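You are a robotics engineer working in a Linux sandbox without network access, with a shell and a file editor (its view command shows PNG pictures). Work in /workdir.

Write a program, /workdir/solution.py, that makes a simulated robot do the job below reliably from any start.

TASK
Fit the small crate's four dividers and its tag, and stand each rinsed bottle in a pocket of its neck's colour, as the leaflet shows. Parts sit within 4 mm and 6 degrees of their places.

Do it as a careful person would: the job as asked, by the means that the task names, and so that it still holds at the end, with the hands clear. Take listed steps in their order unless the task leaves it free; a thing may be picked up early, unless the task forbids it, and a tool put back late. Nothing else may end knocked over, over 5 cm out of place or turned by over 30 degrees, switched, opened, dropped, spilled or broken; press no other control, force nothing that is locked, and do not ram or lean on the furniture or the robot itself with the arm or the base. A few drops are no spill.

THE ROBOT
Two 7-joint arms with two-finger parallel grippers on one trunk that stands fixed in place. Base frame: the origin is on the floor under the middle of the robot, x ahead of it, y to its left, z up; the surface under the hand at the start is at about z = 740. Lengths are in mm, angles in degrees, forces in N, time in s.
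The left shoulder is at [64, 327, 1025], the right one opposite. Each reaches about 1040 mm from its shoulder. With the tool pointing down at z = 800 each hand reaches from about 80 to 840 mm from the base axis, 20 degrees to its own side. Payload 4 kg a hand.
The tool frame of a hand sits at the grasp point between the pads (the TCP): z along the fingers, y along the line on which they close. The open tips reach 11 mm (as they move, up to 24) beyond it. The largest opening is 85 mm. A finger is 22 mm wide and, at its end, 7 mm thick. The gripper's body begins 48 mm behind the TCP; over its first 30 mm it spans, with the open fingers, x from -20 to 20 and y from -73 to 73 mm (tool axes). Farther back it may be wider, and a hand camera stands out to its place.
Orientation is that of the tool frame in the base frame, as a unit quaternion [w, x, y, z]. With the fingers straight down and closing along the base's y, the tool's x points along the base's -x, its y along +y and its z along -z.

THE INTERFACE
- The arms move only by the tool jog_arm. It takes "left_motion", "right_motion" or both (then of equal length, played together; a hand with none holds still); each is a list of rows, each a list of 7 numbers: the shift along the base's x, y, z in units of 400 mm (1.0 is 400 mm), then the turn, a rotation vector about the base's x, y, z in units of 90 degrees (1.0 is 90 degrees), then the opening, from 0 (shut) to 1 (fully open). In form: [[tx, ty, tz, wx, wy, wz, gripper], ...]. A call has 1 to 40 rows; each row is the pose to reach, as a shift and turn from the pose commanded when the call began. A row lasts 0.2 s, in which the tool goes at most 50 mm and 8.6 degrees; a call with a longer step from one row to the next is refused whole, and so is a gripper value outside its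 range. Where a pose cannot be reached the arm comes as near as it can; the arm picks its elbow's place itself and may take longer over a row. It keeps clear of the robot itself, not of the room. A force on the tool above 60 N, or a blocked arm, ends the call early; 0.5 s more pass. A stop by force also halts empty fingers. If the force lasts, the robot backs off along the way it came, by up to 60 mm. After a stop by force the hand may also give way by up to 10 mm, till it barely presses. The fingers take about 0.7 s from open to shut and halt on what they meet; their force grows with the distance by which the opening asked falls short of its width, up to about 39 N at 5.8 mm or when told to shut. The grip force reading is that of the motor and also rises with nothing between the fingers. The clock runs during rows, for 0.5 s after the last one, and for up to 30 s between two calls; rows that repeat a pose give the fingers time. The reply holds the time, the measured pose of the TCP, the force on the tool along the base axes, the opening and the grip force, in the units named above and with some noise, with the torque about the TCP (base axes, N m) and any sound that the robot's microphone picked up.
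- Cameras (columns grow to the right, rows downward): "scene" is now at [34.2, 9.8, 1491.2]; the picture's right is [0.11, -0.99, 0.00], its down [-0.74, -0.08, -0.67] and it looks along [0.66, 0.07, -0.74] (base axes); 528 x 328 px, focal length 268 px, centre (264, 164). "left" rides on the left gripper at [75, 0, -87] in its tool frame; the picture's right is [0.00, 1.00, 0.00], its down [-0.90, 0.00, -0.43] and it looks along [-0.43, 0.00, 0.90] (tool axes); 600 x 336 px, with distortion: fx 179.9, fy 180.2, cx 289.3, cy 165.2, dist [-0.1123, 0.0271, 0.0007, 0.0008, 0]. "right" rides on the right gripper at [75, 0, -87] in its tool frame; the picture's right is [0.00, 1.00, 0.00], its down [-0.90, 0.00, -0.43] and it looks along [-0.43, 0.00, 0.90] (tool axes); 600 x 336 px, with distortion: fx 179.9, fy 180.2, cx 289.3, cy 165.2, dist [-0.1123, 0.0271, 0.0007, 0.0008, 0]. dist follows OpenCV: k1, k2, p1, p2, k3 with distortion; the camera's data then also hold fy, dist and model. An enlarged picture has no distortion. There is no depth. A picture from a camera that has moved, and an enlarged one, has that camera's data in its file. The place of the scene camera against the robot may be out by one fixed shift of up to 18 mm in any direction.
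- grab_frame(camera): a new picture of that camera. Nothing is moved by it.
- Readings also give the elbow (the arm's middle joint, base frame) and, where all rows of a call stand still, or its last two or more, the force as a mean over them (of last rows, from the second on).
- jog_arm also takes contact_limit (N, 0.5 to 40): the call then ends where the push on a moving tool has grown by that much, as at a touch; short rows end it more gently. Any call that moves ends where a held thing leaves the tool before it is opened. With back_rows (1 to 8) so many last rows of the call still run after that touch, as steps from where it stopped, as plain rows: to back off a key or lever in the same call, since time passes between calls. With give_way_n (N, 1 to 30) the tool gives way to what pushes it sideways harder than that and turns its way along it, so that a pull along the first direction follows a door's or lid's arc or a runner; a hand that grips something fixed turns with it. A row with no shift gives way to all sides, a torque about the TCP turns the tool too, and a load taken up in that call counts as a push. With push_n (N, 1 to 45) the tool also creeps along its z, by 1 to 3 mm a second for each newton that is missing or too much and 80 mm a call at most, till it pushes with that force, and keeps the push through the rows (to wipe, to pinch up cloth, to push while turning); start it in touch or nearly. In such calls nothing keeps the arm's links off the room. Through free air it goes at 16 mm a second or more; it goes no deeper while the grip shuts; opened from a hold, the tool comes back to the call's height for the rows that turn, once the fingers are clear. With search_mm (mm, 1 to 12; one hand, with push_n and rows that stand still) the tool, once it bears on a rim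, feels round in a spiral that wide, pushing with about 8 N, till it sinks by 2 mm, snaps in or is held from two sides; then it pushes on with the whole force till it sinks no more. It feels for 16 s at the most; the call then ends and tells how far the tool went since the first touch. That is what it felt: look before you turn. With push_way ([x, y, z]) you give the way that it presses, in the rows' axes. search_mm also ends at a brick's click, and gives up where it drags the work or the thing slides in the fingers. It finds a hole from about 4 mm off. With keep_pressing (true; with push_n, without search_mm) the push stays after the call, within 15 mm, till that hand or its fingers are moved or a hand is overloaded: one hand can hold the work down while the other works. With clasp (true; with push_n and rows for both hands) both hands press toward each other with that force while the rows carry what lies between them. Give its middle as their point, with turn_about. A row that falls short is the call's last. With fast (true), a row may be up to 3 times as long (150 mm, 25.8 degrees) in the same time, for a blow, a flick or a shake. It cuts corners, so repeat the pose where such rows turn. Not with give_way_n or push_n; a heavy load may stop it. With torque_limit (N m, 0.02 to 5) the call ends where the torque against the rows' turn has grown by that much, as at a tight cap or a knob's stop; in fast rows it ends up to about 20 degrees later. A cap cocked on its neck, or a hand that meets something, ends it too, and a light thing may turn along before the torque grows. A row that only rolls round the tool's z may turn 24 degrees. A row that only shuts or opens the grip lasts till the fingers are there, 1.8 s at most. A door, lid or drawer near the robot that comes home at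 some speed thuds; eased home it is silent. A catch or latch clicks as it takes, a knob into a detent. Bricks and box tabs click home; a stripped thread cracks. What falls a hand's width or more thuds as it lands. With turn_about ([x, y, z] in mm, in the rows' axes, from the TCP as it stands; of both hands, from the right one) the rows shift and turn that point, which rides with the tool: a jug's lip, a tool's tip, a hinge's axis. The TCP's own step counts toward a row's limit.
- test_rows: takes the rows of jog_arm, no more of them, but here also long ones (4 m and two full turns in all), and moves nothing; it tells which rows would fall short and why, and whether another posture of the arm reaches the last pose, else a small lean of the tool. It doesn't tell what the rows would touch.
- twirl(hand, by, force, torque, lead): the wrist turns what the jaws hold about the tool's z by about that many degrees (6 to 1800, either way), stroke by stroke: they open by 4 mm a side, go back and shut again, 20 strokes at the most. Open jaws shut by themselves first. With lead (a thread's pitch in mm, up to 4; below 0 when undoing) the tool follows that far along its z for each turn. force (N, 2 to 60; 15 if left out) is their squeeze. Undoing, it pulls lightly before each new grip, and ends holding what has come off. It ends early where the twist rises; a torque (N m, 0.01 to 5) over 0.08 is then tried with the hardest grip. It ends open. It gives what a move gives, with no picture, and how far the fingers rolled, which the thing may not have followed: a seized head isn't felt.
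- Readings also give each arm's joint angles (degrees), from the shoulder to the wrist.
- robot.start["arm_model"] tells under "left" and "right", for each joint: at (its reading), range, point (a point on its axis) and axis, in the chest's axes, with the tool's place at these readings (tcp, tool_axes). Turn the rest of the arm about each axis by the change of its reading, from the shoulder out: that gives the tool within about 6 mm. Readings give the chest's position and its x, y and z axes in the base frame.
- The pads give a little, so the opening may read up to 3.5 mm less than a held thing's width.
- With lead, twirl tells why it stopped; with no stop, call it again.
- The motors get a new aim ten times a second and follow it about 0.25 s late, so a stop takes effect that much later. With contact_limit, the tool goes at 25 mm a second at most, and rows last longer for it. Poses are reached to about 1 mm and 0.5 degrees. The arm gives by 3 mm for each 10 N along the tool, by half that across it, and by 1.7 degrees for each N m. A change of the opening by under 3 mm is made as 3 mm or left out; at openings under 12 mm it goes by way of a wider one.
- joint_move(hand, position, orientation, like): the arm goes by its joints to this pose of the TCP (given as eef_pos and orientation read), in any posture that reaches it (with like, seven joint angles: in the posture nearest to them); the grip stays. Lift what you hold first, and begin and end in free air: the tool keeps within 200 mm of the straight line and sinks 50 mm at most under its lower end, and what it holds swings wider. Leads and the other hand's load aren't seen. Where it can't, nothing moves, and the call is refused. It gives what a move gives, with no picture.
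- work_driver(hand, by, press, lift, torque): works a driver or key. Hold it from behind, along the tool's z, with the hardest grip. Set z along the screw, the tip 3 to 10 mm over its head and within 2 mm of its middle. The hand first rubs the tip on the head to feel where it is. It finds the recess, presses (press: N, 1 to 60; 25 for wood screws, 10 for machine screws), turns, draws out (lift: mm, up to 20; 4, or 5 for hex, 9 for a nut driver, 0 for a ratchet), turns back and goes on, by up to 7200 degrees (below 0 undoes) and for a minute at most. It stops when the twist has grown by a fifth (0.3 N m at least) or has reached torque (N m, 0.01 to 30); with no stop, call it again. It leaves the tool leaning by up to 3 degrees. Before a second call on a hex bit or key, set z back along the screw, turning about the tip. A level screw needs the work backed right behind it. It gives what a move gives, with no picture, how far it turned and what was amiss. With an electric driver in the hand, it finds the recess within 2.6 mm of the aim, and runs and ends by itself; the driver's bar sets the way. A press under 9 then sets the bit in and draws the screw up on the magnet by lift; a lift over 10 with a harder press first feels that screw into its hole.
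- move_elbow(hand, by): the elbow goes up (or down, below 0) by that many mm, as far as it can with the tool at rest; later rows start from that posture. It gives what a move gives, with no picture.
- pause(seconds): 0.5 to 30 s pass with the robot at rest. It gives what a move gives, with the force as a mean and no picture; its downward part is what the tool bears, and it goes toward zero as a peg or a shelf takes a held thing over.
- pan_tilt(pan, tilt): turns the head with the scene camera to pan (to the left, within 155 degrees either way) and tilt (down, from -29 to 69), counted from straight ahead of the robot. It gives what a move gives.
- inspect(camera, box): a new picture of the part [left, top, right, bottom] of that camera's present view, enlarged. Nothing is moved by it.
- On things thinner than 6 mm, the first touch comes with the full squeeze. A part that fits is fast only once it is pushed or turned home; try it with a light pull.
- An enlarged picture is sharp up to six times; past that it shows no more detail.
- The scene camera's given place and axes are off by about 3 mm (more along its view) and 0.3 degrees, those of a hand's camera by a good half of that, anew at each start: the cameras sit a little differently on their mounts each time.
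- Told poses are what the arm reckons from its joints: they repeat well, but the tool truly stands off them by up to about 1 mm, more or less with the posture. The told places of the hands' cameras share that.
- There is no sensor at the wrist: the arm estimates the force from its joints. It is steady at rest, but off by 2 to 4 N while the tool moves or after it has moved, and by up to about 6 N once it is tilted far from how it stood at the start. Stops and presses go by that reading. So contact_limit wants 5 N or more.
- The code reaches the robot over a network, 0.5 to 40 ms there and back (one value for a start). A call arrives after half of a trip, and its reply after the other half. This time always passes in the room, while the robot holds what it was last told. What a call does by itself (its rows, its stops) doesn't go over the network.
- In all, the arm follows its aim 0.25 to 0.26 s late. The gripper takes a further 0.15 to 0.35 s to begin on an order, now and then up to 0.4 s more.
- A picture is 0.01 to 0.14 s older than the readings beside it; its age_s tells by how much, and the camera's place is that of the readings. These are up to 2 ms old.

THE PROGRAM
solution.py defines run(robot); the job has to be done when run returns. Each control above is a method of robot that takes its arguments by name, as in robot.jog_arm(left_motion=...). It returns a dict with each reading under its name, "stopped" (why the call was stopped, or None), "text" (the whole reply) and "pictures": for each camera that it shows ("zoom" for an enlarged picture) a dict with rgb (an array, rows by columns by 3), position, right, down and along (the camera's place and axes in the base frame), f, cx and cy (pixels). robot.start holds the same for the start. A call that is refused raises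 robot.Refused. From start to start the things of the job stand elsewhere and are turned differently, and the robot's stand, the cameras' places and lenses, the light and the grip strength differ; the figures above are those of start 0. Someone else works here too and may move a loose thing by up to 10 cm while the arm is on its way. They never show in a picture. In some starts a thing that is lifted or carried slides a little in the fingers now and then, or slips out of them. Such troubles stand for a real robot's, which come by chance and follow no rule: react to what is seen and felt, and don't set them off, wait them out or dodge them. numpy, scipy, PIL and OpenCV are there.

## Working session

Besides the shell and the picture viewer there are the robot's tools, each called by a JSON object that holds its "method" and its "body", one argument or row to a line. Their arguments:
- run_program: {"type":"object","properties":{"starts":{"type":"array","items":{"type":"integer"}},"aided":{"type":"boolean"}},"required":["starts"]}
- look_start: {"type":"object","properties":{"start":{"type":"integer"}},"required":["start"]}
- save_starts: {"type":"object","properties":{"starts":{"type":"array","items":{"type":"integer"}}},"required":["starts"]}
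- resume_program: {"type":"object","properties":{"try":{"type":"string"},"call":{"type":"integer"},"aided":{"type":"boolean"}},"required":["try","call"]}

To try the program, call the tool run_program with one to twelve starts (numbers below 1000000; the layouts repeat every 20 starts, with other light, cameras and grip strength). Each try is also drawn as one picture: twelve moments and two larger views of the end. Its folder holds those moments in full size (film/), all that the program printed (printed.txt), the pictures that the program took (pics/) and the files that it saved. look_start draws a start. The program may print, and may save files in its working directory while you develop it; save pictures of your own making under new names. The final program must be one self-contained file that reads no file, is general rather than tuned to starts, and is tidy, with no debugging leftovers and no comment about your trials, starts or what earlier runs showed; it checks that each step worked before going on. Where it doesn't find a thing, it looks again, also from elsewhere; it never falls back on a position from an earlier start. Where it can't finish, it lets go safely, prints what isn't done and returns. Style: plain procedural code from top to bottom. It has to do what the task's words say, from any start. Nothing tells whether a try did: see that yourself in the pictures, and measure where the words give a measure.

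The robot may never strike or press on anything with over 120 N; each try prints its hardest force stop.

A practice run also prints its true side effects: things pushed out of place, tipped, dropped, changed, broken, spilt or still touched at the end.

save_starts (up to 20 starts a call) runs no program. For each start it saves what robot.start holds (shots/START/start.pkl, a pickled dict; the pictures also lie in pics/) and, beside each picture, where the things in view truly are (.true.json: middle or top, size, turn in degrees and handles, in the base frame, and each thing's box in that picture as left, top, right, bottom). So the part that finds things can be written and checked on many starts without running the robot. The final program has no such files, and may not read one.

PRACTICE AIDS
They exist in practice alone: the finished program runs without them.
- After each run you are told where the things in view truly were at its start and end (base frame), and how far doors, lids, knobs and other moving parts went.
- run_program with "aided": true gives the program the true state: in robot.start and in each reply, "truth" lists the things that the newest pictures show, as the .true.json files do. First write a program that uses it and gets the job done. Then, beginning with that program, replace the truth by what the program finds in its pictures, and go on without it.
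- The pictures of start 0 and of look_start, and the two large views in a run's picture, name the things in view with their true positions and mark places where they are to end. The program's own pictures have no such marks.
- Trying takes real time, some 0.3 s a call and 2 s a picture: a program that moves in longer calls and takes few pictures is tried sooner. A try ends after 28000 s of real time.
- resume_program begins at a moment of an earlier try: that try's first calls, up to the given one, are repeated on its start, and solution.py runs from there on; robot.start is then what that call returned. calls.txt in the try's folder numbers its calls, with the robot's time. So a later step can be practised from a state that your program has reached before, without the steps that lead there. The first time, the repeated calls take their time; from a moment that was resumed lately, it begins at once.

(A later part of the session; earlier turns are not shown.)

```bash
cd /workdir && cat src/e_steps.py
```

```text
# ---------------------------------------------------------------------------- taking and putting

def holding(hand):
    load = S["load"][hand]
    return load is not None and abs(opening(hand) - load["width"]) < max(1.5, 0.12 * load["width"])


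def take(hand, what, grip, width):
    """Creep the last bit to a grip pose, shut the fingers and check what is between them."""
    back = pose(hand)[0] - grip[0]
    move(hand, (grip[0] + back * 36.0 / max(36.0, np.linalg.norm(back)), grip[1]), step=30.0)
    if feel(hand, grip) and np.linalg.norm(pose(hand)[0] - grip[0]) > 4.0:
        raise Setback(f"something is in the way of {what}")
    wide = S["grip"][hand]
    set_grip(hand, 0.0)
    S["load"][hand] = {"what": what, "width": width, "wide": wide, "trail": [pose(hand)]}
    if not holding(hand):
        raise Setback(f"{what} is not between the fingers")


def carry(hand, *poses, step=35.0):
    load = S["load"][hand]
    for goal in poses:
        move(hand, goal, step=step)
        load["trail"].append(goal)
        if not holding(hand):
            raise Setback(f"{load['what']} left the fingers")


def release(hand, away):
    """Open the fingers and draw them straight away."""
    set_grip(hand, S["load"][hand]["wide"])
    S["load"][hand] = None
    move(hand, shifted(hand, away), step=30.0)


def lower_in(hand, entry, depth, slack, nudges):
    """Lower the load from the entry pose by depth, or to a touch within slack of that.

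    Where it lands on a rim instead, it is lifted and tried again a little to the side.
    """
    for nudge in nudges:
        p, R = entry[0] + nudge, entry[1]
        move(hand, (p, R), step=20.0)
        touched = feel(hand, (p - UP * depth, R), first=26.0, last=14.0)
        if not holding(hand):
            raise Setback(f"{S['load'][hand]['what']} left the fingers")
        if not touched or pose(hand)[0][2] < p[2] - depth + slack:
            return
        move(hand, (p, R), step=20.0)
    raise Setback(f"{S['load'][hand]['what']} does not go in")


def tips_below(R):
    """How far the lowest corner of the shut fingers is below the TCP."""
    return 11.0 * abs(R[2, 0]) - TIP * R[2, 2]


def press_home(hand, what, top, R):
    """Press on a part's top edge with shut fingers and tell by the touch that it is down."""
    goal = top + tips_below(R) * UP - at_height(TIP * R[:, 2], 0.0)
    set_grip(hand, 0.0)
    move(hand, (at_height(goal, pose(hand)[0][2]), R))
    feel(hand, (goal - UP * 22.0, R), limit=10.0, last=30.0)
    proud = pose(hand)[0][2] - goal[2]
    move(hand, shifted(hand, UP * 30.0))
    if not -7.0 < proud < 3.5:
        raise Setback(f"{what} is not seated")


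# ---------------------------------------------------------------------------- truing the cameras

def calibrate(hand):
    """Look at the crate with the hand rolled three ways to learn how its camera sits; then true the scene camera."""
    before, middle = W["crate"], at_height(W["crate"], RIM)
    toward = heading(middle - S["arm"][hand]["shoulder"])
    options = list(itertools.product((0, 14, 27, 40), (175.0, 215.0, 260.0), (0, -30, 30), (0, -40, 40)))
    routes = []
    for tilt, back, swivel, first in options:
        R = pointing(toward + swivel, tilt)
        routes.append([(middle - back * R[:, 2], R @ yawed(first + roll)) for roll in (-80.0, 0.0, 80.0)])
    costs = [tilt / 2.0 + (back - 175.0) / 5.0 + (abs(swivel) + abs(first)) / 20.0
             for tilt, back, swivel, first in options]
    looks = []
    for goal in routes[begin_route(hand, "a view of the crate", routes, costs, FULL_OPENING)]:
        move(hand, goal)
        looks.append(crate_pictures(hand))
    go_home(hand)
    view = crate_pictures("scene")[1]
    if find_crate(view, [before]) is None:
        raise Setback("the crate has been moved")
    true_hand_camera(hand, looks)
    W["stale"] = true_scene_camera(view, before, W["crate"]) > 4.0


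# ---------------------------------------------------------------------------- bringing the crate into reach

def reach_left_over(crates):
    """For rows of crate places: how much of the arms' reach is left at the hardest job."""
    middle, along = crates[:, 0] + 1j * crates[:, 1], np.exp(1j * np.radians(crates[:, 2]))

    def left_over(hand, spot, height, lean, tilts):
        shoulder, tilts = S["arm"][hand]["shoulder"], np.radians(tilts)[:, None]
        wrist = spot + lean * WRIST_BACK * np.sin(tilts)
        rise_of_wrist = height + WRIST_BACK * np.cos(tilts) - shoulder[2]
        span = np.hypot(abs(wrist - complex(*shoulder[:2])), rise_of_wrist)
        return np.minimum(WRIST_REACH - span, W["left_bound"] - 75.0 - wrist.imag).max(0)

    left = [left_over("left", middle + offset * along, PLATE_CARRY, along * lean, PLATE_TILTS)
            for offset, lean in ((0.0, 1.0), (-PITCH, 1j), (PITCH, 1j))]
    for corner in (1.5 + 0.5j, 1.5 - 0.5j, -1.5 + 0.5j, -1.5 - 0.5j):
        spot = middle + corner * PITCH * along
        inward = complex(*S["arm"]["left"]["shoulder"][:2]) - spot
        left.append(left_over("left", spot, BOTTLE_CARRY, inward / abs(inward), [BOTTLE_TILTS[-1] - 5.0]))
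    left.append(np.maximum(*[left_over(hand, middle + HOLDER_X * along, TAG_CARRY, along, TAG_TILTS)
                             for hand in HANDS]))
    return np.min(left, axis=0)


def room_for_crate(crates):
    """For rows of crate places: how far its outline keeps from the table's ends and each other thing."""
    edge = np.linspace(-1.0, 1.0, 9)
    outline = np.concatenate([edge * CRATE_HALF[0] + side * 1j * CRATE_HALF[1] for side in (1, -1)]
                             + [side * CRATE_HALF[0] + 1j * edge[1:-1] * CRATE_HALF[1] for side in (1, -1)])
    flat = (crates[:, :1] + 1j * crates[:, 1:2]) + outline * np.exp(1j * np.radians(crates[:, 2:]))
    points = np.stack([flat.real, flat.imag, np.full(flat.shape, TABLE + 20.0)], -1)
    gaps = ([wall_distance(points) - 30.0] + [bottle_distance(points, bottle) for bottle in W["bottles"]]
            + [box_distance(points, *box) for name, box in W["boxes"].items() if name != "crate"])
    return np.stack(gaps, 1).min(2)


def better_crate_places():
    """Places to which the crate can be slid and where the jobs are in reach, with their costs."""
    crate = W["crate"]
    changes = np.array(list(itertools.product(range(-200, 21, 10), range(-160, 161, 20), range(-105, 106, 15))))
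    left = reach_left_over(crate + changes)
    useful = left > reach_left_over(crate[None])[0] + 10.0
    changes, left = changes[useful], left[useful]
    if len(changes) == 0:
        return [], []
    way = np.min([room_for_crate(crate + f * changes) for f in np.linspace(0.125, 1.0, 8)], axis=0)
    costs = (np.hypot(changes[:, 0], changes[:, 1]) / 20.0 + abs(changes[:, 2]) / 10.0
             + 2.0 * np.maximum(0.0, 25.0 - left) + np.maximum(0.0, 30.0 - way).max(1))
    fit = np.flatnonzero((way >= np.minimum(12.0, room_for_crate(crate[None]) - 1.0)).all(1))
    fit = fit[np.argsort(costs[fit])[:6]]
    return crate + changes[fit], costs[fit]


def wall_grip(crate, spot, yaw, lift=0.0):
    return placed(crate, [*spot, RIM - 4.0 + lift]), pointing(crate[2] + yaw)


def bring_crate_into_reach():
    """Where some job in the crate would be out of reach, take it by a wall and slide it nearer."""
    if any("side" in bottle for bottle in W["bottles"]) or reach_left_over(W["crate"][None])[0] >= 0.0:
        return
    crate = W["crate"]
    spots = [((x * PITCH, y * WALL_MIDDLE), yaw) for x in (-1.5, -0.5, 0.5, 1.5) for y in (1, -1) for yaw in (0, 180)]
    options, routes, costs = [], [], []
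    for (goal, cost), (spot, yaw) in itertools.product(zip(*better_crate_places()), spots):
        options.append((goal, spot, yaw))
        routes.append([wall_grip(crate, spot, yaw, 140.0)]
                      + [wall_grip(crate + f * (goal - crate), spot, yaw) for f in np.linspace(0.0, 1.0, 5)]
                      + [wall_grip(goal, spot, yaw, 60.0)])
        costs.append(cost + abs(spot[0]) / 10.0)
    if not routes:
        return
    goal, spot, yaw = options[begin_route("left", "the crate's wall", routes, costs, 36.0)]
    see_crate("left")
    crate = W["crate"]
    move("left", wall_grip(crate, spot, yaw, 50.0))
    take("left", "the crate's wall", wall_grip(crate, spot, yaw), WALL_THICK)
    S["load"]["left"]["trail"] = []
    move("left", wall_grip(crate, spot, yaw, 6.0))
    goal[2] = crate[2] + wrapped(goal[2] - crate[2])
    count = math.ceil(max(np.hypot(*(goal - crate)[:2]) / 10.0, abs(goal[2] - crate[2]) / 3.5))
    slide = [wall_grip(crate + k / count * (goal - crate), spot, yaw, 6.0) for k in range(1, count + 1)]
    stopped = send("left", slide + [wall_grip(goal, spot, yaw, lift) for lift in (6.0, 3.0, 0.0)], contact_limit=20.0)
    release("left", UP * 140.0)
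    if stopped:
        raise Setback("the crate met something while it was slid")
    set_crate(goal)
    see_crate("left")


# ---------------------------------------------------------------------------- the dividers

def groove(length, offset):
    """Where a divider belongs: x, y and yaw."""
    return place_in(W["crate"], offset, 0.0, 0.0 if length == LONG else 90.0)


def along_line(place, z, yaw, tilt):
    """The tool over a plate's middle and in its plane, turned the way that is nearer to yaw."""
    return at_height(place, z), pointing(place[2] + 180.0 * round((yaw - place[2]) / 180.0), tilt)


def plate_look(place, length, yaw):
    p, R = along_line(place, RACK_FLOOR + DIVIDER_HEIGHT + 155.0, yaw, 0.0)
    return p - (0.0 if length == LONG else 45.0) * R[:, 0], R


def plate_route(plate, target, yaws, tilt, height):
    """Look, over the rack, grip, lifted, carried, over the groove, lowered."""
    lowest = FLOOR + PLATE_GRIP if plate["length"] == LONG else FLOOR + DIVIDER_HEIGHT + TIP + 6.0
    return ([plate_look(plate.get("best_seen", plate["place"]), plate["length"], yaws[0])]
            + [along_line(plate["place"], z, yaws[0], tilt)
               for z in (RACK_FLOOR + PLATE_GRIP + 60.0, RACK_FLOOR + PLATE_GRIP, height)]
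            + [along_line(target, z, yaws[1], tilt) for z in (height, PLATE_CARRY, lowest)])


def plate_cost(routes, length):
    """What speaks against routes for the divider that hangs from the hand."""
    P, R = sampled([route[3:6] for route in routes])
    along = np.cross(R[..., 1], UP)
    points = np.stack([P + t * along - UP * drop for t in np.linspace(-length / 2, length / 2, 11)
                       for drop in (0.0, 50.0, PLATE_GRIP)], -2)
    return penalty(clearance(points, 3.0, None).min(1), 6.0, 30.0)


def view_of_rack(place, length):
    looks = [[plate_look(place, length, place[2] + turn)] for turn in (0.0, 180.0)]
    begin_route("left", "the rack", looks, [0.0, 0.0], PLATE_OPENING)
    return picture("left")


def seek_divider(what, slot):
    """Look for a divider that does not show in its slot: from above, and then from the side it leans to.

    A leaning divider hides the rack on that side.
    """
    W["stale"] = True
    (length, x, y), rack = slot, W["boxes"]["rack"][0]
    view = view_of_rack(place_in(rack, x, y), length)
    side = min((1, -1), key=lambda side: shows(
        view, "brown", placed(rack, [(x + t, y + 8.0 * side, RACK_TOP) for t in top_run(length)])).sum())
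    leans, aside = side * np.arange(0.0, 65.0, 15.0), place_in(rack, x, y + 160.0 * side)
    plate = find_plate(view, slot, leans)
    if plate is not None:
        return plate
    plate = find_plate(view_of_rack(aside, length), slot, leans)
    if plate is None:
        raise Setback(f"{what} is not in the rack")
    return dict(plate, best_seen=aside)


def sweep_upright(what, plate, p, R):
    """Set the open fingers over a leaning divider's top edge and bring it back over its slot.

    They stay above the crate's rim and the other dividers while the edge is close to one.
    """
    lean = slot_lean(plate["slot"], plate["place"])
    edge = at_height(plate["place"], plate["top"])
    gaps = [box_distance(edge, one["place"], (one["length"] / 2, 0.0), RIM) for one in W["plates"] if one is not plate]
    tips = RIM if min(gaps + [box_distance(edge, *W["boxes"]["crate"])]) < 25.0 else plate["top"] - 10.0
    out, foot, z = unit(lean), p - lean, tips + tips_below(R) - 1.0
    start = max(np.linalg.norm(lean) - 6.0, 0.0)
    move("left", (at_height(foot + start * out, z + 30.0), R))
    for aside, height in ((start, z), (min(start, 7.0), z), (min(start, 7.0), p[2])):
        goal = at_height(foot + aside * out, height)
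        if feel("left", (goal, R), limit=10.0, last=80.0) and np.linalg.norm(pose("left")[0] - goal) > 4.0:
            raise Setback(f"{what} does not come upright")
    plate["place"] = plate["place"] - lean


def let_divider_in(what, length, offset):
    """Take a divider from the rack and lower it into its grooves; the hand stays over it."""
    target = groove(length, offset)
    plates = [plate for plate in W["plates"] if plate["length"] == length]
    missing = {slot for slot in RACK_SLOTS if slot[0] == length} - W["emptied"] - {plate["slot"] for plate in plates}
    astray = [seek_divider(what, min(missing))] if missing else [plate for plate in plates if plate["leans"]]
    options = [(plate, (plate["place"][2] + first, target[2] + second), tilt, height) for plate in astray or plates
               for first in (0.0, 180.0) for second in (0.0, 180.0)
               for tilt in PLATE_TILTS for height in (PLATE_CARRY, PLATE_CARRY + 112.0)
               if abs(wrapped(plate["place"][2] + first - target[2] - second)) < 150.0]
    routes = [plate_route(option[0], target, *option[1:]) for option in options]
    costs = plate_cost(routes, length) + [abs(tilt) / 2.0 + (z - PLATE_CARRY) / 8.0 for _, _, tilt, z in options]
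    plate, yaws, tilt, height = options[begin_route("left", what, routes, costs, PLATE_OPENING)]

    see_plate("left", plate)
    route = plate_route(plate, target, yaws, tilt, height)
    move("left", route[1])
    if plate["leans"]:
        sweep_upright(what, plate, *route[2])
        route = plate_route(plate, target, yaws, tilt, height)
    take("left", what, route[2], THICK - 0.3)
    carry("left", *route[3:6])

    see_crate("left")
    target = groove(length, offset)
    entry = along_line(target, PLATE_CARRY, yaws[1], tilt)
    nudges = np.array(NUDGES) @ yawed(target[2]).T
    lower_in("left", entry, entry[0][2] - route[6][0][2] + (3.0 if length == LONG else 0.0), 22.0, nudges)
    W["let_in"].add((length, offset))
    W["emptied"].add(plate["slot"])
    W["plates"] = [one for one in W["plates"] if one is not plate]
    set_rack(W["boxes"]["rack"][0])
    release("left", UP * (FLOOR + DIVIDER_HEIGHT + TIP + 25.0 - pose("left")[0][2]))


def fit_divider(length, offset):
    what = "the long divider" if length == LONG else "a short divider"
    if (length, offset) in W["let_in"]:
        place = groove(length, offset)
        routes = [[along_line(place, z, place[2] + turn, tilt) for z in (PLATE_CARRY, RIM)]
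                  for tilt in PLATE_TILTS for turn in (0.0, 180.0)]
< truncated lines 307-349 >
...rs, turned)]
            + [(target + UP * COLLAR_GRIP, pointing(turned[-1], tilt))])


def outward(point):
    return heading(point - S["arm"]["left"]["shoulder"])


def collar_look(foot, R):
    """A pose over an upright bottle from which the hand's camera sees the collar from the side."""
    ahead = np.cross(R[:, 1], -UP)
    offset = R @ CAMERA @ ahead
    shift = max(0.0, 65.0 - offset) if offset > 40.0 else -70.0 - offset
    return foot + (COLLAR_GRIP + 70.0) * UP + shift * ahead, R


def grip_collar(bottle, R):
    grip = bottle["foot"] + COLLAR_GRIP * bottle["axis"]
    move("left", (grip + 70.0 * UP, R))
    take("left", f"the {bottle['colour']} bottle", (grip, R), 2 * COLLAR_RADIUS)


def take_by_collar(bottle, target, yaws, strictness):
    """Take an upright bottle so that it can go on to the target; return the yaws and tilt for that."""
    what = f"the {bottle['colour']} bottle"
    corners = level_path(bottle["foot"], target, bottle)
    options, routes, costs = [], [], []
    for first, second, tilt in itertools.product(yaws, SWIVELS, BOTTLE_TILTS):
        p, R = bottle["foot"] + COLLAR_GRIP * bottle["axis"], pointing(first, tilt)
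        options.append(((first, outward(target) + second), tilt))
        way = delivery(corners, target, *options[-1])
        routes.append([collar_look(bottle["foot"], R), (p + 70.0 * UP, R), (p, R), *way,
                       (way[-1][0] + 70.0 * UP, way[-1][1]), collar_look(target, way[-1][1])])
        costs.append(tilt / 3.0 + abs(second) / 20.0 + strictness * abs(first - yaws[0]))
    chosen = options[begin_route("left", what, routes, costs, COLLAR_OPENING, bottle)]
    see_bottle("left", bottle)
    grip_collar(bottle, pointing(chosen[0][0], chosen[1]))
    S["load"]["left"].update(bottle=bottle, tilt=chosen[1])
    return chosen


def bottle_cost(routes, bottle):
    """What speaks against routes for the bottle that the hand holds by its body."""
    P, R = sampled([route[2:] for route in routes])
    axes = np.array([route[1][1].T @ bottle["axis"] for route in routes])
    heights = np.array([20.0, 60.0, 100.0, 140.0, 180.0, 215.0]) - BODY_GRIP
    points = P[..., None, :] + heights[:, None] * np.einsum("nkij,nj->nki", R, axes)[..., None, :]
    gap = np.minimum(clearance(points, BOTTLE_RADIUS, bottle), low_clearance(points, BOTTLE_RADIUS))
    return penalty(gap.min(1), 8.0, 25.0)


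def upending_route(bottle, side, spot, yaw):
    """Look, grip, lifted and held out upright, for a lying bottle."""
    p, across = bottle["foot"] + BODY_GRIP * bottle["axis"], np.cross(UP, bottle["axis"])
    off_middle = np.dot(p - at_height(W["boxes"]["tub"][0], p[2]), across)
    lean = 0.12 * np.sign(off_middle) if 80.0 < abs(off_middle) < 170.0 else 0.0     # away from the tub's wall
    R = frame(lean * across - UP, side * bottle["axis"])
    return [(p - 150.0 * R[:, 2] + 20.0 * R[:, 0], R), (p - BODY_SHORT * R[:, 2], R), (at_height(p, HAND_OVER), R),
            (at_height(spot, HAND_OVER), frame(yawed(yaw)[:, 0], side * UP))]


def hold_out_upright(bottle):
    """The right hand takes a lying bottle and holds it out upright; return the yaw of its fingers."""
    what = f"the lying {bottle['colour']} bottle"
    spots = itertools.product((380, 450, 520), (-40, -110, -180, -250))
    options = list(itertools.product((1, -1), spots, (70, 90, 110)))
    routes = [upending_route(bottle, *option) for option in options]
    spans = [wrist_span("left", at_height(spot, BOTTLE_CARRY), pointing(yaw - 90.0, 12.0)) for _, spot, yaw in options]
    costs = (bottle_cost(routes, bottle) + penalty(WRIST_REACH + 20.0 - np.array(spans), 0.0, 70.0)
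             + [8.0 * (side < 0) for side, _, _ in options])
    routes = [route + [(route[-1][0] - 100.0 * route[-1][1][:, 2], route[-1][1])] for route in routes]
    side, spot, yaw = options[begin_route("right", what, routes, costs, BODY_OPENING, bottle)]

    see_bottle("right", bottle)
    route = upending_route(bottle, side, spot, yaw)
    move("right", (route[1][0] - 70.0 * route[1][1][:, 2], route[1][1]))
    take("right", what, route[1], 2 * BOTTLE_RADIUS)
    carry("right", *route[2:])
    p, R = pose("right")
    bottle["axis"] = side * R[:, 0]
    bottle["foot"] = p + BODY_SHORT * R[:, 2] - BODY_GRIP * bottle["axis"]
    return yaw


def set_bottle_down(bottle, target, R, nudges):
    """Lower the bottle that the left hand holds over the target until it stands, and let go."""
    lower_in("left", (at_height(target, BOTTLE_CARRY), R), BOTTLE_CARRY - target[2] - COLLAR_GRIP + 6.0, 34.0, nudges)
    bottle.update(foot=at_height(pose("left")[0], target[2]), axis=UP)
    release("left", UP * 70.0)


def centre_in_pocket(bottle, side, R):
    """Look where a bottle stands in its pocket, and lift it to the middle while it is off."""
    for _ in range(6):
        move("left", collar_look(bottle["foot"], R))
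        see_crate("left")
        see_bottle("left", bottle)
        miss = at_height(pocket(W["crate"], bottle["colour"], side) - bottle["foot"], 0.0)
        if np.linalg.norm(miss) > 16.0:
            raise Setback(f"the {bottle['colour']} bottle does not stand in its pocket")
        if np.linalg.norm(miss) < CENTRED:
            bottle["side"] = side
            return
        grip_collar(bottle, R)
        grip = pose("left")[0]
        move("left", (grip + 6.0 * UP, R), (grip + 6.0 * UP + miss, R))
        feel("left", (grip + miss - 3.0 * UP, R), last=9.0)
        bottle["foot"] = bottle["foot"] + miss
        release("left", UP * 70.0)
    raise Setback(f"the {bottle['colour']} bottle does not stay in the middle of its pocket")


def free_spot(bottle):
    """A clear place on which to stand a bottle: between things, so that the table is sure to be there."""
    spots = np.mgrid[200:900:15, -100:600:15, int(TABLE):int(TABLE) + 1].reshape(3, -1).T.astype(float)
    spots = spots[Delaunay(W["ground"]).find_simplex(spots[:, :2]) >= 0]
    room = [wall_distance(spots) - 30.0] + [box_distance(spots, *box) - 20.0 for box in W["boxes"].values()]
    room += [bottle_distance(spots + 25.0 * UP, one) for one in W["bottles"] if one is not bottle]
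    out = np.linalg.norm((spots - S["arm"]["left"]["shoulder"])[:, :2], axis=1)
    worth = np.minimum(np.min(room, axis=0), 110.0) - 0.5 * np.maximum(0.0, abs(out - 480.0) - 130.0)
    if worth.max() < BOTTLE_RADIUS + 10.0:
        raise Setback("there is no room on the table for a bottle")
    return spots[worth.argmax()]


def stand_on_table(bottle, target, yaws, tilt):
    carry("left", *delivery(level_path(pose("left")[0], target, bottle), target, yaws, tilt)[:-1])
    set_bottle_down(bottle, target, pose("left")[1], np.zeros((1, 3)))


def make_room():
    """Stand the bottle that is nearest to where a hand found no way somewhere else."""
    crowded, W["crowded"] = W["crowded"], []
    loose = [bottle for bottle in W["bottles"] if is_upright(bottle) and "side" not in bottle]
    gaps = [np.linalg.norm(crowded - bottle["foot"][:2], axis=1).min() for bottle in loose]
    near = [k for k in np.argsort(gaps) if 25.0 < gaps[k] < 220.0]
    if near:
        bottle = loose[near[0]]
        target = free_spot(bottle)
        stand_on_table(bottle, target, *take_by_collar(bottle, target, outward(bottle["foot"]) + SWIVELS, 0.05))


def crate_bottle(colour, rank):
    """Stand a bottle in the far (rank 0) or the near (rank 1) pocket of its colour."""
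    bring_crate_into_reach()
    shoulder = S["arm"]["left"]["shoulder"]
    sides = sorted((1, -1), key=lambda side: -np.linalg.norm(pocket(W["crate"], colour, side) - shoulder))
    mine = [bottle for bottle in W["bottles"] if bottle["colour"] == colour]
    free = [side for side in sides if all(bottle.get("side") != side for bottle in mine)]
    if len(free) < 2 - rank:
        return
    waiting = [bottle for bottle in mine if "side" not in bottle]
    if not waiting:
        raise Setback(f"no {colour} bottle is to be seen")
    side, target = free[0], pocket(W["crate"], colour, free[0])
    bottle = min(waiting, key=lambda bottle: (not is_upright(bottle), np.linalg.norm(bottle["foot"] - target)))

    if is_upright(bottle):
        yaws, tilt = take_by_collar(bottle, target, outward(bottle["foot"]) + SWIVELS, 0.05)
    else:
        rise("left")
        if np.linalg.norm(pose("left")[0][:2] - S["arm"]["right"]["shoulder"][:2]) < 650.0:
            go_home("left")
        yaws = hold_out_upright(bottle) - 90.0 + np.array([0, -12, 12])
        yaws, tilt = take_by_collar(bottle, target, yaws, 1.5)
        S["load"]["right"]["wide"] = FULL_OPENING
        release("right", -100.0 * pose("right")[1][:, 2])
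    carry("left", *delivery(level_path(pose("left")[0], target, bottle), target, yaws, tilt)[:-1])

    see_crate("left")
    target = pocket(W["crate"], colour, side)
    set_bottle_down(bottle, target, pointing(yaws[1], tilt), 2.5 * np.array(NUDGES) @ yawed(W["crate"][2]).T)
    centre_in_pocket(bottle, side, pointing(yaws[1], tilt))
    go_home("right")


# ---------------------------------------------------------------------------- the tag

def edge_grip(place, z, toward, tilt):
    """The tool at the tag's edges, its fingers leaning toward that heading; under 0 the camera is behind."""
    yaw = place[2] + 90.0 + 180.0 * round((toward - place[2] - 90.0) / 180.0)
    return at_height(place, z) - 3.0 * yawed(yaw)[:, 0], pointing(yaw + 180.0 * (tilt < 0), tilt)


def holder():
    return place_in(W["crate"], HOLDER_X, 0.0, 90.0)


def tag_route(toward, tilt):
    """Look, over the rack, grip, lifted, beside the crate, off the holder, lowered."""
    p, R = edge_grip(W["tag"], RACK_FLOOR + TAG_GRIP, toward, tilt)
    look = pointing(heading(np.cross(R[:, 1], -UP)), min(tilt, -10.0))
    over, out = edge_grip(holder(), TAG_CARRY, W["crate"][2] + 180.0, tilt), yawed(W["crate"][2])[:, 0]
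    return [(p - 90.0 * look[:, 2], look), (p - 60.0 * R[:, 2], R), (p, R), (at_height(p, CLUTTER_TOP + 50.0), R),
            (at_height(over[0], CLUTTER_TOP + 50.0) + 30.0 * out, over[1]), (over[0] + 12.0 * out, over[1]),
            (at_height(over[0], HOLDER_FLOOR + TAG_GRIP + 5.0), over[1])]


def let_tag_in():
    """Take the tag from the rack by its edges and lower it into its holder; return the hand, which stays over it."""
    if W["tag"] is None:
        raise Setback("the tag is not in the rack")
    options = [(W["tag"][2] + turn, sign * tilt) for turn in (90.0, -90.0) for sign in (-1, 1) for tilt in TAG_TILTS
               if abs(wrapped(W["tag"][2] + turn - W["crate"][2] - 180.0)) < 150.0]
    routes = [tag_route(*option) for option in options]
    routes = [route[:3] + [within_reach_of_either(goal) for goal in route[3:5]] + route[5:] for route in routes]
    costs = [abs(tilt) / 4.0 for _, tilt in options]
    hand = min(HANDS, key=lambda hand: choose(hand, routes, costs, TAG_OPENING)[2])
    toward, tilt = options[begin_route(hand, "the tag", routes, costs, TAG_OPENING)]

    see_tag(hand)
    route = tag_route(toward, tilt)
    move(hand, route[1])
    take(hand, "the tag", route[2], TAG_WIDTH)
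    carry(hand, *[within_reach(hand, *goal) for goal in route[3:5]], route[5])

    see_crate(hand)
    entry = edge_grip(holder(), HOLDER_TOP + TAG_GRIP + 7.0, W["crate"][2] + 180.0, tilt)
    move(hand, (entry[0] + 8.0 * yawed(W["crate"][2])[:, 0], entry[1]), step=20.0)
    nudges = np.array(NUDGES) @ yawed(holder()[2]).T
    lower_in(hand, entry, entry[0][2] - route[6][0][2], 10.0, 0.7 * nudges)
    W["let_in"].add("tag")
    release(hand, UP * 40.0)
    return hand


def fit_tag():
    for hand in HANDS:
        go_home(hand)
    if "tag" in W["let_in"] and W["tag"] is None:
        routes = [[edge_grip(holder(), z, W["crate"][2] + 180.0, sign * tilt) for z in (TAG_CARRY, RIM + 50.0)]
                  for tilt in TAG_TILTS for sign in (-1, 1)]
        hand = min(HANDS, key=lambda hand: choose(hand, routes, np.arange(len(routes)), 0.0)[2])
        begin_route(hand, "the tag", routes, np.arange(len(routes)), 0.0)
        see_crate(hand)
    else:
        hand = let_tag_in()
    press_home(hand, "the tag", at_height(holder(), HOLDER_FLOOR + TAG_HEIGHT), pose(hand)[1])


def within_reach_of_either(goal):
    return min((within_reach(hand, *goal) for hand in HANDS), key=lambda near: np.linalg.norm(near[0] - goal[0]))


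# ---------------------------------------------------------------------------- the job

def put_back(hand):
    """Return what the hand holds to where it came from, or stand a bottle on the table."""
    load = S["load"][hand]
    if "bottle" in load:
        target = free_spot(load["bottle"])
        yaws = heading(np.cross(pose(hand)[1][:, 1], -UP)), outward(target)
        move(hand, (at_height(pose(hand)[0], BOTTLE_CARRY), pose(hand)[1]))
        stand_on_table(load["bottle"], target, yaws, load["tilt"])
    elif load["trail"]:
        move(hand, *load["trail"][:0:-1], step=30.0)
        feel(hand, load["trail"][0])


def let_go(hand):
    if S["load"][hand] is not None:
        release(hand, UP * 60.0)


def clear_hands():
    """Leave both hands empty and out of the way, whatever went before."""
    for hand in HANDS:
        steps = [put_back] if holding(hand) and not (hand == "left" and holding("right")) else []
        for step in steps + [let_go, go_home]:
            try:
                step(hand)
            except Exception as trouble:
                print(f"While clearing the {hand} hand: {trouble}")


def attempt(what, step, *arguments):
    """Do a step; whatever goes wrong, clear the hands, look at everything anew and try again."""
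    for setbacks in range(TRIES):
        W["setbacks"] = setbacks
        try:
            if W["stale"]:
                survey(thorough=setbacks >= 2)
            if len(W["crowded"]):
                make_room()
            step(*arguments)
            return True
        except Exception as trouble:
            print(f"Setback with {what}: {trouble}")
            clear_hands()
            W["stale"] = True
    return False


def run(robot):
    S.update(robot=robot, now=robot.start, load=dict.fromkeys(HANDS), grip=dict.fromkeys(HANDS, FULL_OPENING),
             arm={hand: read_arm_model(robot.start, hand) for hand in HANDS}, aim={})
    for hand in HANDS:
        note_aim(hand)
    begin_seeing()
    clear_hands()
    for hand in ("right", "left"):
        attempt(f"the {hand} camera", calibrate, hand)
    steps = [("the long divider", fit_divider, LONG, 0.0)]
    steps += [(f"short divider {k + 1}", fit_divider, SHORT, (k - 1) * PITCH) for k in range(3)]
    steps += [(f"{colour} bottle {rank + 1}", crate_bottle, colour, rank) for colour in COLOURS for rank in (0, 1)]
    steps += [("the tag", fit_tag)]
    undone = [step[0] for step in itertools.dropwhile(lambda step: attempt(*step), steps)]
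    clear_hands()
    print("Not done: " + ", ".join(undone) if undone else "The dividers, the bottles and the tag are in the crate.")
```

```bash
cd /workdir && cat src/d_5looks.py src/d_2things.py src/c_see.py
```

```text
# ---------------------------------------------------------------------------- looking over the table

def panorama(camera):
    whole = picture(camera)
    tile = np.array(whole["rgb"].shape[1::-1]) / 3.0
    corners = [corner * tile for corner in np.ndindex(3, 3)]
    return stitched(whole, [enlarged_box(camera, [*corner, *corner + tile]) for corner in corners])


def look_from_above(hand, y):
    routes = [[(np.array([x, y, 1200.0]), pointing(yaw, 40.0))]
              for x in (400.0, 450.0, 500.0) for yaw in (0.0, -20.0, 20.0)]
    begin_route(hand, "a view of the table", routes, np.arange(len(routes)), FULL_OPENING)
    view = panorama(hand)
    go_home(hand)
    return view


def true_scene_camera(view, start, crate=None):
    """Shift the scene camera until it shows the crate's rim at its height, and at that place if one is given."""
    x, _, agreeing = fit([view], crate_outline, [*start, 0.0], [200.0, 200.0, 3.0, 15.0], (5.0, 3.0, 2.0, 1.5))
    shift = at_height(np.zeros(2) if crate is None else crate[:2] - x[:2], -x[3]) * (agreeing > 0.4)
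    S["errors"]["scene"][:3] += np.array([view["right"], view["down"], view["along"]]) @ shift
    view["position"] = view["position"] + shift
    return np.linalg.norm(shift)


def in_sight(view, point):
    """Whether neither the crate nor a standing bottle is between the camera and a point."""
    ray = point + np.linspace(0.0, 0.6, 80)[:, None] * (view["position"] - point)
    gaps = [bottle_distance(ray, bottle) for bottle in W["bottles"] if is_upright(bottle)]
    return np.min(gaps + [box_distance(ray, *W["boxes"]["crate"])]) > 0.0


def note_bottles(views):
    """Find the bottles that are not yet in their pockets: first those that stand, then those that lie."""
    W["bottles"] = [bottle for bottle in W["bottles"] if "side" in bottle]
    level = [yawed(angle)[:, 0] for angle in range(0, 360, 4)]
    for axes, height, loose, enough in (([UP], COLLAR_MIDDLE, 0.7, 0.57), (level, BOTTLE_RADIUS + 2.0, 1.5, 0.25)):
        near = at_height(MIDDLE, TABLE + height)
        sightings = [(agreeing, bottle, view) for view, colour in itertools.product(views, COLOURS)
                     for bottle, agreeing in seek_bottles(view, colour, near, 600.0, axes, loose) if agreeing > enough]
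        for _, bottle, view in sorted(sightings, key=lambda one: -one[0]):
            inside = bottle["foot"] + np.outer([50.0, 120.0, COLLAR_MIDDLE], bottle["axis"])
            if (sum(one["colour"] == bottle["colour"] for one in W["bottles"]) < 2
                    and all(bottle_distance(inside, one).min() > 10.0 for one in W["bottles"])
                    and (is_upright(bottle) or in_sight(view, inside[-1]))):
                if is_upright(bottle):
                    bottle["foot"][2] = FLOOR if box_distance(inside[0], *W["boxes"]["crate"]) < 0.0 else TABLE
                W["bottles"].append(bottle)


def slot_lean(slot, place):
    """The way from over a slot of the rack across to a divider's top edge."""
    rack = W["boxes"]["rack"][0]
    across = yawed(rack[2])[:, 1]
    return (np.dot(at_height(place - rack, 0.0), across) - slot[2]) * across


def find_plate(view, slot, leans):
    """The divider of a slot, with its top edge about one of these distances aside, or None."""
    length, x, y = slot
    place, match = max((rough_plate(view, length, place_in(W["boxes"]["rack"][0], x, y + lean), leaning_top(lean), 12.0)
                        for lean in leans), key=lambda one: one[1])
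    if match <= 0.45:
        return None
    lean = np.linalg.norm(slot_lean(slot, place))
    return {"slot": slot, "length": length, "place": place, "top": leaning_top(lean), "leans": lean > 5.5}


def note_parts(views, rack):
    """Find the dividers and the tag that still stand in the rack."""
    set_rack(rack)
    plates = [find_plate(views[0], slot, [0.0]) for slot in RACK_SLOTS if slot not in W["emptied"]]
    W["plates"] = [plate for plate in plates if plate is not None]
    tags = [rough_tag(view, rack, RACK_FLOOR + TAG_HEIGHT, 160.0) for view in views]
    place, match = max(tags, key=lambda one: one[1])
    W["tag"] = place if match > 0.55 else None


def take_stock(views):
    """Note what the pictures show; return whether all the things of the job are accounted for."""
    def first_found(find):
        return next((place for place in map(find, views) if place is not None), None)

    last_seen = [W["crate"]] if "crate" in W else []
    crate = first_found(lambda view: find_crate(view, last_seen + [rough_crate(view, MIDDLE, 450.0, 180.0)]))
    rack, tub = first_found(find_rack), first_found(find_tub)
    if crate is not None and not (last_seen and crate_shift(crate) < 4.0):
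        set_crate(crate)
    if tub is not None:
        set_tub(tub)
    if rack is not None or "rack" in W["boxes"]:
        note_parts(views, W["boxes"]["rack"][0] if rack is None else rack)
    if "crate" in W:
        note_bottles(views)
    tag_known = W["tag"] is not None or "tag" in W["let_in"]
    return crate is not None and "tub" in W["boxes"] and tag_known and len(W["bottles"]) == 8


def survey(thorough):
    """Look over the table; while something is missing, or to be thorough, from above with the hands too."""
    for hand in HANDS:
        go_home(hand)
    call("pan_tilt", pan=2.0, tilt=50.0)
    views = [panorama("scene")]
    if not S["errors"]["scene"].any():
        true_scene_camera(views[0], rough_crate(views[0], MIDDLE, 450.0, 180.0))
    complete = take_stock(views)
    for hand, y in (("right", -200.0), ("left", 220.0)):
        if thorough or not complete:
            views.append(look_from_above(hand, y))
            complete = take_stock(views)
    for name in ("crate", "rack", "tub"):
        if name not in W["boxes"]:
            raise Setback(f"the {name} is not to be seen")
    note_ground()
    W["stale"] = False


# ---------------------------------------------------------------------------- looking closely

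def crate_pictures(camera):
    whole = picture(camera)
    return whole, enlarged(whole, placed(W["crate"], RIM_CORNERS))


def true_hand_camera(hand, looks):
    """Find the errors of the hand's camera, and the crate's place, that suit all the looks."""
    start = rough_crate(looks[0][0], W["crate"], 40.0, 6.0)
    x, _, agreeing = fit([close for _, close in looks], crate_outline, [*start] + [0.0] * 7,
                         [30.0, 30.0, 3.0, 0.7, 2.0, 2.0, 3.0, 0.3, 0.3, 0.3], (6.0, 3.0, 2.0, 1.5, 1.5))
    if agreeing < 0.5:
        raise Setback("the looks at the crate do not agree")
    S["errors"][hand] = S["errors"][hand] + x[4:]
    set_crate(x[:3])


def see_crate(hand):
    """Measure the crate's place with the hand's camera; where that is blocked, check it with the scene camera."""
    whole, close = crate_pictures(hand)
    place = find_crate(close, [W["crate"], rough_crate(whole, W["crate"], 30.0, 6.0)])
    if place is None:
        whole, view = crate_pictures("scene")
        place = find_crate(view, [W["crate"], rough_crate(whole, W["crate"], 120.0, 30.0)])
        if place is None and S["load"][hand] is None:
            raise Setback("the crate is not where it was")
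        if place is None or crate_shift(place) < 5.0:
            return close
    moved = crate_shift(place) > 30.0
    set_crate(place)
    if moved:
        raise Setback("the crate has been moved")
    return close


def see_plate(hand, plate):
    """Measure a divider's top edge. Both its ends must show, unless the table was looked over anew for this try."""
    whole, length, top = picture(hand), plate["length"], plate["top"]
    rough = rough_plate(whole, length, plate["place"], top, 14.0)[0]
    half = np.array([(x, y, top) for x in (0.0, length / 2 + 15.0) for y in (-20.0, 20.0)])
    halves = [enlarged(whole, placed(rough, half * [end, 1, 1])) for end in (1, -1)]
    spread = [4.0, 4.0, 2.0, 5.0 if plate["leans"] else 0.1]
    fits = [fit(halves, lambda view, x: plate_outline(view, x, length, x[3], (1, -1)), [*start, top], spread,
                (5.0, 3.0, 2.0)) for start in (rough, plate["place"])]
    x, doubt, agreeing = max(fits, key=lambda one: one[2])
    ends = [find_edges(*plate_outline(view, x, length, x[3], (end,)), 1.5)[3][-1] for view, end in zip(halves, (1, -1))]
    if agreeing < 0.25 or max(doubt[:2]) > 1.0 or not (all(ends) or W["setbacks"]):
        raise Setback("the divider is not where it was")
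    plate.update(place=x[:3], top=x[3])


def divider_shows(view, length, place):
    """Whether the picture shows a divider's top edge where it is when the divider sits in that place."""
    seen, _, agreeing = fit([view], lambda view, x: plate_outline(view, x, length, FLOOR + DIVIDER_HEIGHT, ()), place,
                            [2.0, 2.0, 1.0], (3.0, 2.0, 1.2))
    return agreeing > 0.3 and abs(seen - place).max() < 3.0


def see_bottle(hand, bottle):
    foot, axis = bottle["foot"], bottle["axis"]
    if is_upright(bottle):
        lowest, axes, loose = 189.0, [axis], 5.0 if foot[2] > FLOOR + 20.0 else 0.7
    else:
        lowest, axes, loose = 30.0, [yawed(turn) @ axis for turn in range(-9, 10, 2)], 1.5
    view = enlarged(picture(hand), [around(foot + height * axis, 40.0) for height in (lowest, BOTTLE_HEIGHT)])
    found = seek_bottles(view, bottle["colour"], foot + COLLAR_MIDDLE * axis, 24.0, axes, loose)
    if not found or found[0][1] < 0.4:
        raise Setback(f"the {bottle['colour']} bottle is not where it was")
    bottle.update(found[0][0])


def see_tag(hand):
    top = RACK_FLOOR + TAG_HEIGHT
    view = enlarged(picture(hand), around(at_height(W["tag"], top - 23.0), 50.0))
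    place, _, agreeing = fit([view], lambda view, x: tag_outline(view, x, top), rough_tag(view, W["tag"], top, 20.0)[0],
                             [4.0, 4.0, 4.0], (4.0, 2.0, 1.2, 1.2))
    if agreeing < 0.45:
        raise Setback("the tag is not where it was")
    W["tag"] = place


# ---------------------------------------------------------------------------- the crate in pictures

def crate_marks(view, place):
    """The rim's patches, the red between them, what lies past them and the panels under them, seen from the camera."""
    _, across, height = (view["position"] - at_height(place, RIM)) @ yawed(place[2])
    marks = []
    for y in (PATCH_Y, -PATCH_Y):
        away = np.sign(y - across)
        marks.append(("red", 1.0, [(k * PITCH, y, RIM) for k in range(-2, 3)]))
        if away * y > 0.0:
            marks.append(("red", -0.4, [(k * PITCH, y + 11.0 * away, RIM) for k in range(-2, 3)]))
        for k, colour in enumerate(COLOURS):
            run = (k - 1.5) * PITCH + np.array([-19.0, 0.0, 19.0])
            marks += [(colour, 1.0, [(x, y, RIM) for x in run]),
                      (colour, -0.4, [(x, y + past * away, RIM) for x in run for past in (11.0, 18.0)])]
            if abs(y - across) > 0.4 * height:
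                marks.append((colour, 0.6, [(x, 0.96 * y - 3.0 * away, RIM - 30.0) for x in run]))
    return marks


def patch_edges():
    """Points on the edges of the rim's patches, the way out of the patch, and the colours on both sides."""
    edges = []
    for (k, colour), wall, side in itertools.product(enumerate(COLOURS), (1, -1), (1, -1)):
        x, y = (k - 1.5) * PITCH, wall * PATCH_Y
        edges += [((x + t, y + side * PATCH_HALF[1], RIM), (0, side, 0), colour, "") for t in np.linspace(-19, 19, 5)]
        edges += [((x + side * PATCH_HALF[0], y + t, RIM), (side, 0, 0), colour, "red") for t in (-2.2, 0.0, 2.2)]
    return [np.array(column) for column in zip(*edges)]


def crate_outline(view, x):
    """The measures are the crate's x, y, yaw and height error, and perhaps the camera's six errors."""
    points, outward, inside, beyond = S["patch_edges"]
    outward = outward @ yawed(x[2]).T
    view = trued(view, x[4:]) if len(x) > 4 else view
    return view, placed(x, points) + x[3] * UP, np.cross(UP, outward), outward, inside, beyond


def rough_crate(view, near, reach, turn):
    place = search(view, crate_marks(view, near), near, reach, 4.0, near[2] + np.arange(-turn, turn + 1, 3.0))[0]
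    return search(view, crate_marks(view, place), place, 30.0, 2.0, place[2] + np.arange(-4.0, 5.0))[0]


def find_crate(view, starts):
    """The crate's place, fitted from the best of the starts, or None."""
    x, doubt, agreeing = max((fit([view], crate_outline, [*start, 0.0], [4.0, 4.0, 2.0, 0.7], (5.0, 3.0, 2.0, 1.5))
                              for start in starts), key=lambda one: one[2])
    return x[:3] if agreeing > 0.2 and max(doubt[:2]) < 1.0 and doubt[2] < 0.5 else None


# ---------------------------------------------------------------------------- pictures

def project(view, points):
    """The pixels at which a picture shows points."""
    d = np.asarray(points, float) - view["position"]
    depth = np.maximum(d @ view["along"], 1.0)
    x, y = d @ view["right"] / depth, d @ view["down"] / depth
    if view.get("dist") is not None:
        k1, k2, p1, p2, _ = view["dist"]
        r2 = x * x + y * y
        k = 1.0 + k1 * r2 + k2 * r2 * r2
        x, y = x * k + 2 * p1 * x * y + p2 * (r2 + 2 * x * x), y * k + p1 * (r2 + 2 * y * y) + 2 * p2 * x * y
    return np.stack([view["cx"] + view["f"] * x, view["cy"] + view.get("fy", view["f"]) * y], -1)


def trued(view, errors):
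    """A picture with its camera shifted and turned along its own axes."""
    axes = np.array([view["right"], view["down"], view["along"]])
    right, down, along = turn_by(errors[3:]) @ axes
    return dict(view, position=view["position"] + errors[:3] @ axes, right=right, down=down, along=along)


def developed(camera, raw):
    """A picture with the camera's place corrected and its colour cast taken out."""
    rgb = np.asarray(raw["rgb"], np.float32)[..., :3] / 255.0
    if camera not in S["gains"]:
        pixels = cv2.blur(rgb, (5, 5)).reshape(-1, 3)
        light = pixels.max(1)
        grey = pixels[(pixels.min(1) > 0.68 * light) & (light > 0.2) & (light < 0.95)]
        S["gains"][camera] = np.median(grey.mean(1, keepdims=True) / grey, axis=0) if len(grey) else np.float32(1.0)
    view = {key: np.array(raw[key], float) for key in ("position", "right", "down", "along")}
    view.update({key: raw[key] for key in ("f", "fy", "cx", "cy", "dist") if raw.get(key) is not None})
    return trued(dict(view, rgb=rgb * S["gains"][camera], maps={}, camera=camera), S["errors"][camera])


def picture(camera):
    call("pause", seconds=0.5)
    return developed(camera, call("grab_frame", camera=camera)["pictures"][camera])


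def enlarged_box(camera, box):
    return developed(camera, call("inspect", camera=camera, box=[float(v) for v in box])["pictures"]["zoom"])


def enlarged(whole, points, most=4.0):
    """A picture of the part of the whole view that holds the points."""
    size = np.array(whole["rgb"].shape[1::-1], float)
    pixels = np.clip(project(whole, points).reshape(-1, 2), 0.0, size)
    low, high = pixels.min(0), pixels.max(0)
    half = size / 2 * np.clip(((high - low) / size).max(), 1.0 / most, 0.9)
    middle = np.clip((low + high) / 2, half, size - half)
    return enlarged_box(whole["camera"], [*(middle - half), *(middle + half)])


def stitched(whole, parts):
    """A picture at three times the size, filled in with its enlarged parts."""
    view = dict(whole, f=3.0 * whole["f"], fy=3.0 * whole["f"], cx=3.0 * whole["cx"], cy=3.0 * whole["cy"], dist=None,
                rgb=cv2.resize(whole["rgb"], None, fx=3, fy=3, interpolation=cv2.INTER_LINEAR), maps={})
    for part in parts:
        k = view["f"] / part["f"]
        onto = np.array([[k, 0.0, view["cx"] - 0.5 - k * (part["cx"] - 0.5)],
                         [0.0, k, view["cy"] - 0.5 - k * (part["cy"] - 0.5)]])
        size = view["rgb"].shape[1::-1]
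        covered = cv2.warpAffine(np.ones(part["rgb"].shape[:2], np.float32), onto, size) > 0.4
        view["rgb"][covered] = cv2.warpAffine(part["rgb"], onto, size, borderMode=cv2.BORDER_REPLICATE)[covered]
    return view


def around(point, radius):
    return point + radius * np.vstack([np.eye(3), -np.eye(3)])


def set_crate(place):
    W["crate"] = np.array(place, float)
    W["boxes"]["crate"] = W["crate"], CRATE_HALF, RIM
    for bottle in W["bottles"]:
        if "side" in bottle:
            bottle["foot"] = pocket(place, bottle["colour"], bottle["side"])


def crate_shift(place):
    """How far the crate's corners would go to come to a place."""
    return np.linalg.norm(placed(place, RIM_CORNERS) - placed(W["crate"], RIM_CORNERS), axis=1).max()


def set_rack(place):
    W["boxes"]["rack"] = place, RACK_HALF, RACK_TOP if W["emptied"] == set(RACK_SLOTS) else RACK_FLOOR + DIVIDER_HEIGHT


def set_tub(place):
    """Note the tub, and the room behind it in which the leaflet leans back."""
    W["boxes"]["tub"] = place, TUB_HALF, TUB_RIM
    W["boxes"]["leaflet's foot"] = (place[0] + 320.0, place[1] + 62.0, 0.0), (120.0, 256.0), TABLE + 130.0
    W["boxes"]["leaflet"] = (place[0] + 350.0, place[1] + 62.0, 0.0), (100.0, 256.0), TABLE + 265.0
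    W["far_bound"] = max(W["far_bound"], place[0] + 400.0)


def note_ground():
    """Remember where things have stood: the table reaches at least that far."""
    for name in ("crate", "rack", "tub"):
        place, half, _ = W["boxes"][name]
        W["ground"] += [placed(place, [x * half[0], y * half[1], 0.0])[:2] for x in (-0.8, 0.8) for y in (-0.7, 0.7)]
    W["ground"] += [bottle["foot"][:2] for bottle in W["bottles"]]
    W["left_bound"] = max([W["left_bound"]] + [bottle["foot"][1] + 39.0 for bottle in W["bottles"]])


def begin_seeing():
    S.update(gains={}, errors={camera: np.zeros(6) for camera in ("scene", *HANDS)}, patch_edges=patch_edges())
    W.update(bottles=[], plates=[], tag=None, let_in=set(), emptied=set(), boxes={}, ground=[], crowded=[],
             left_bound=450.0, far_bound=900.0, stale=True)
```

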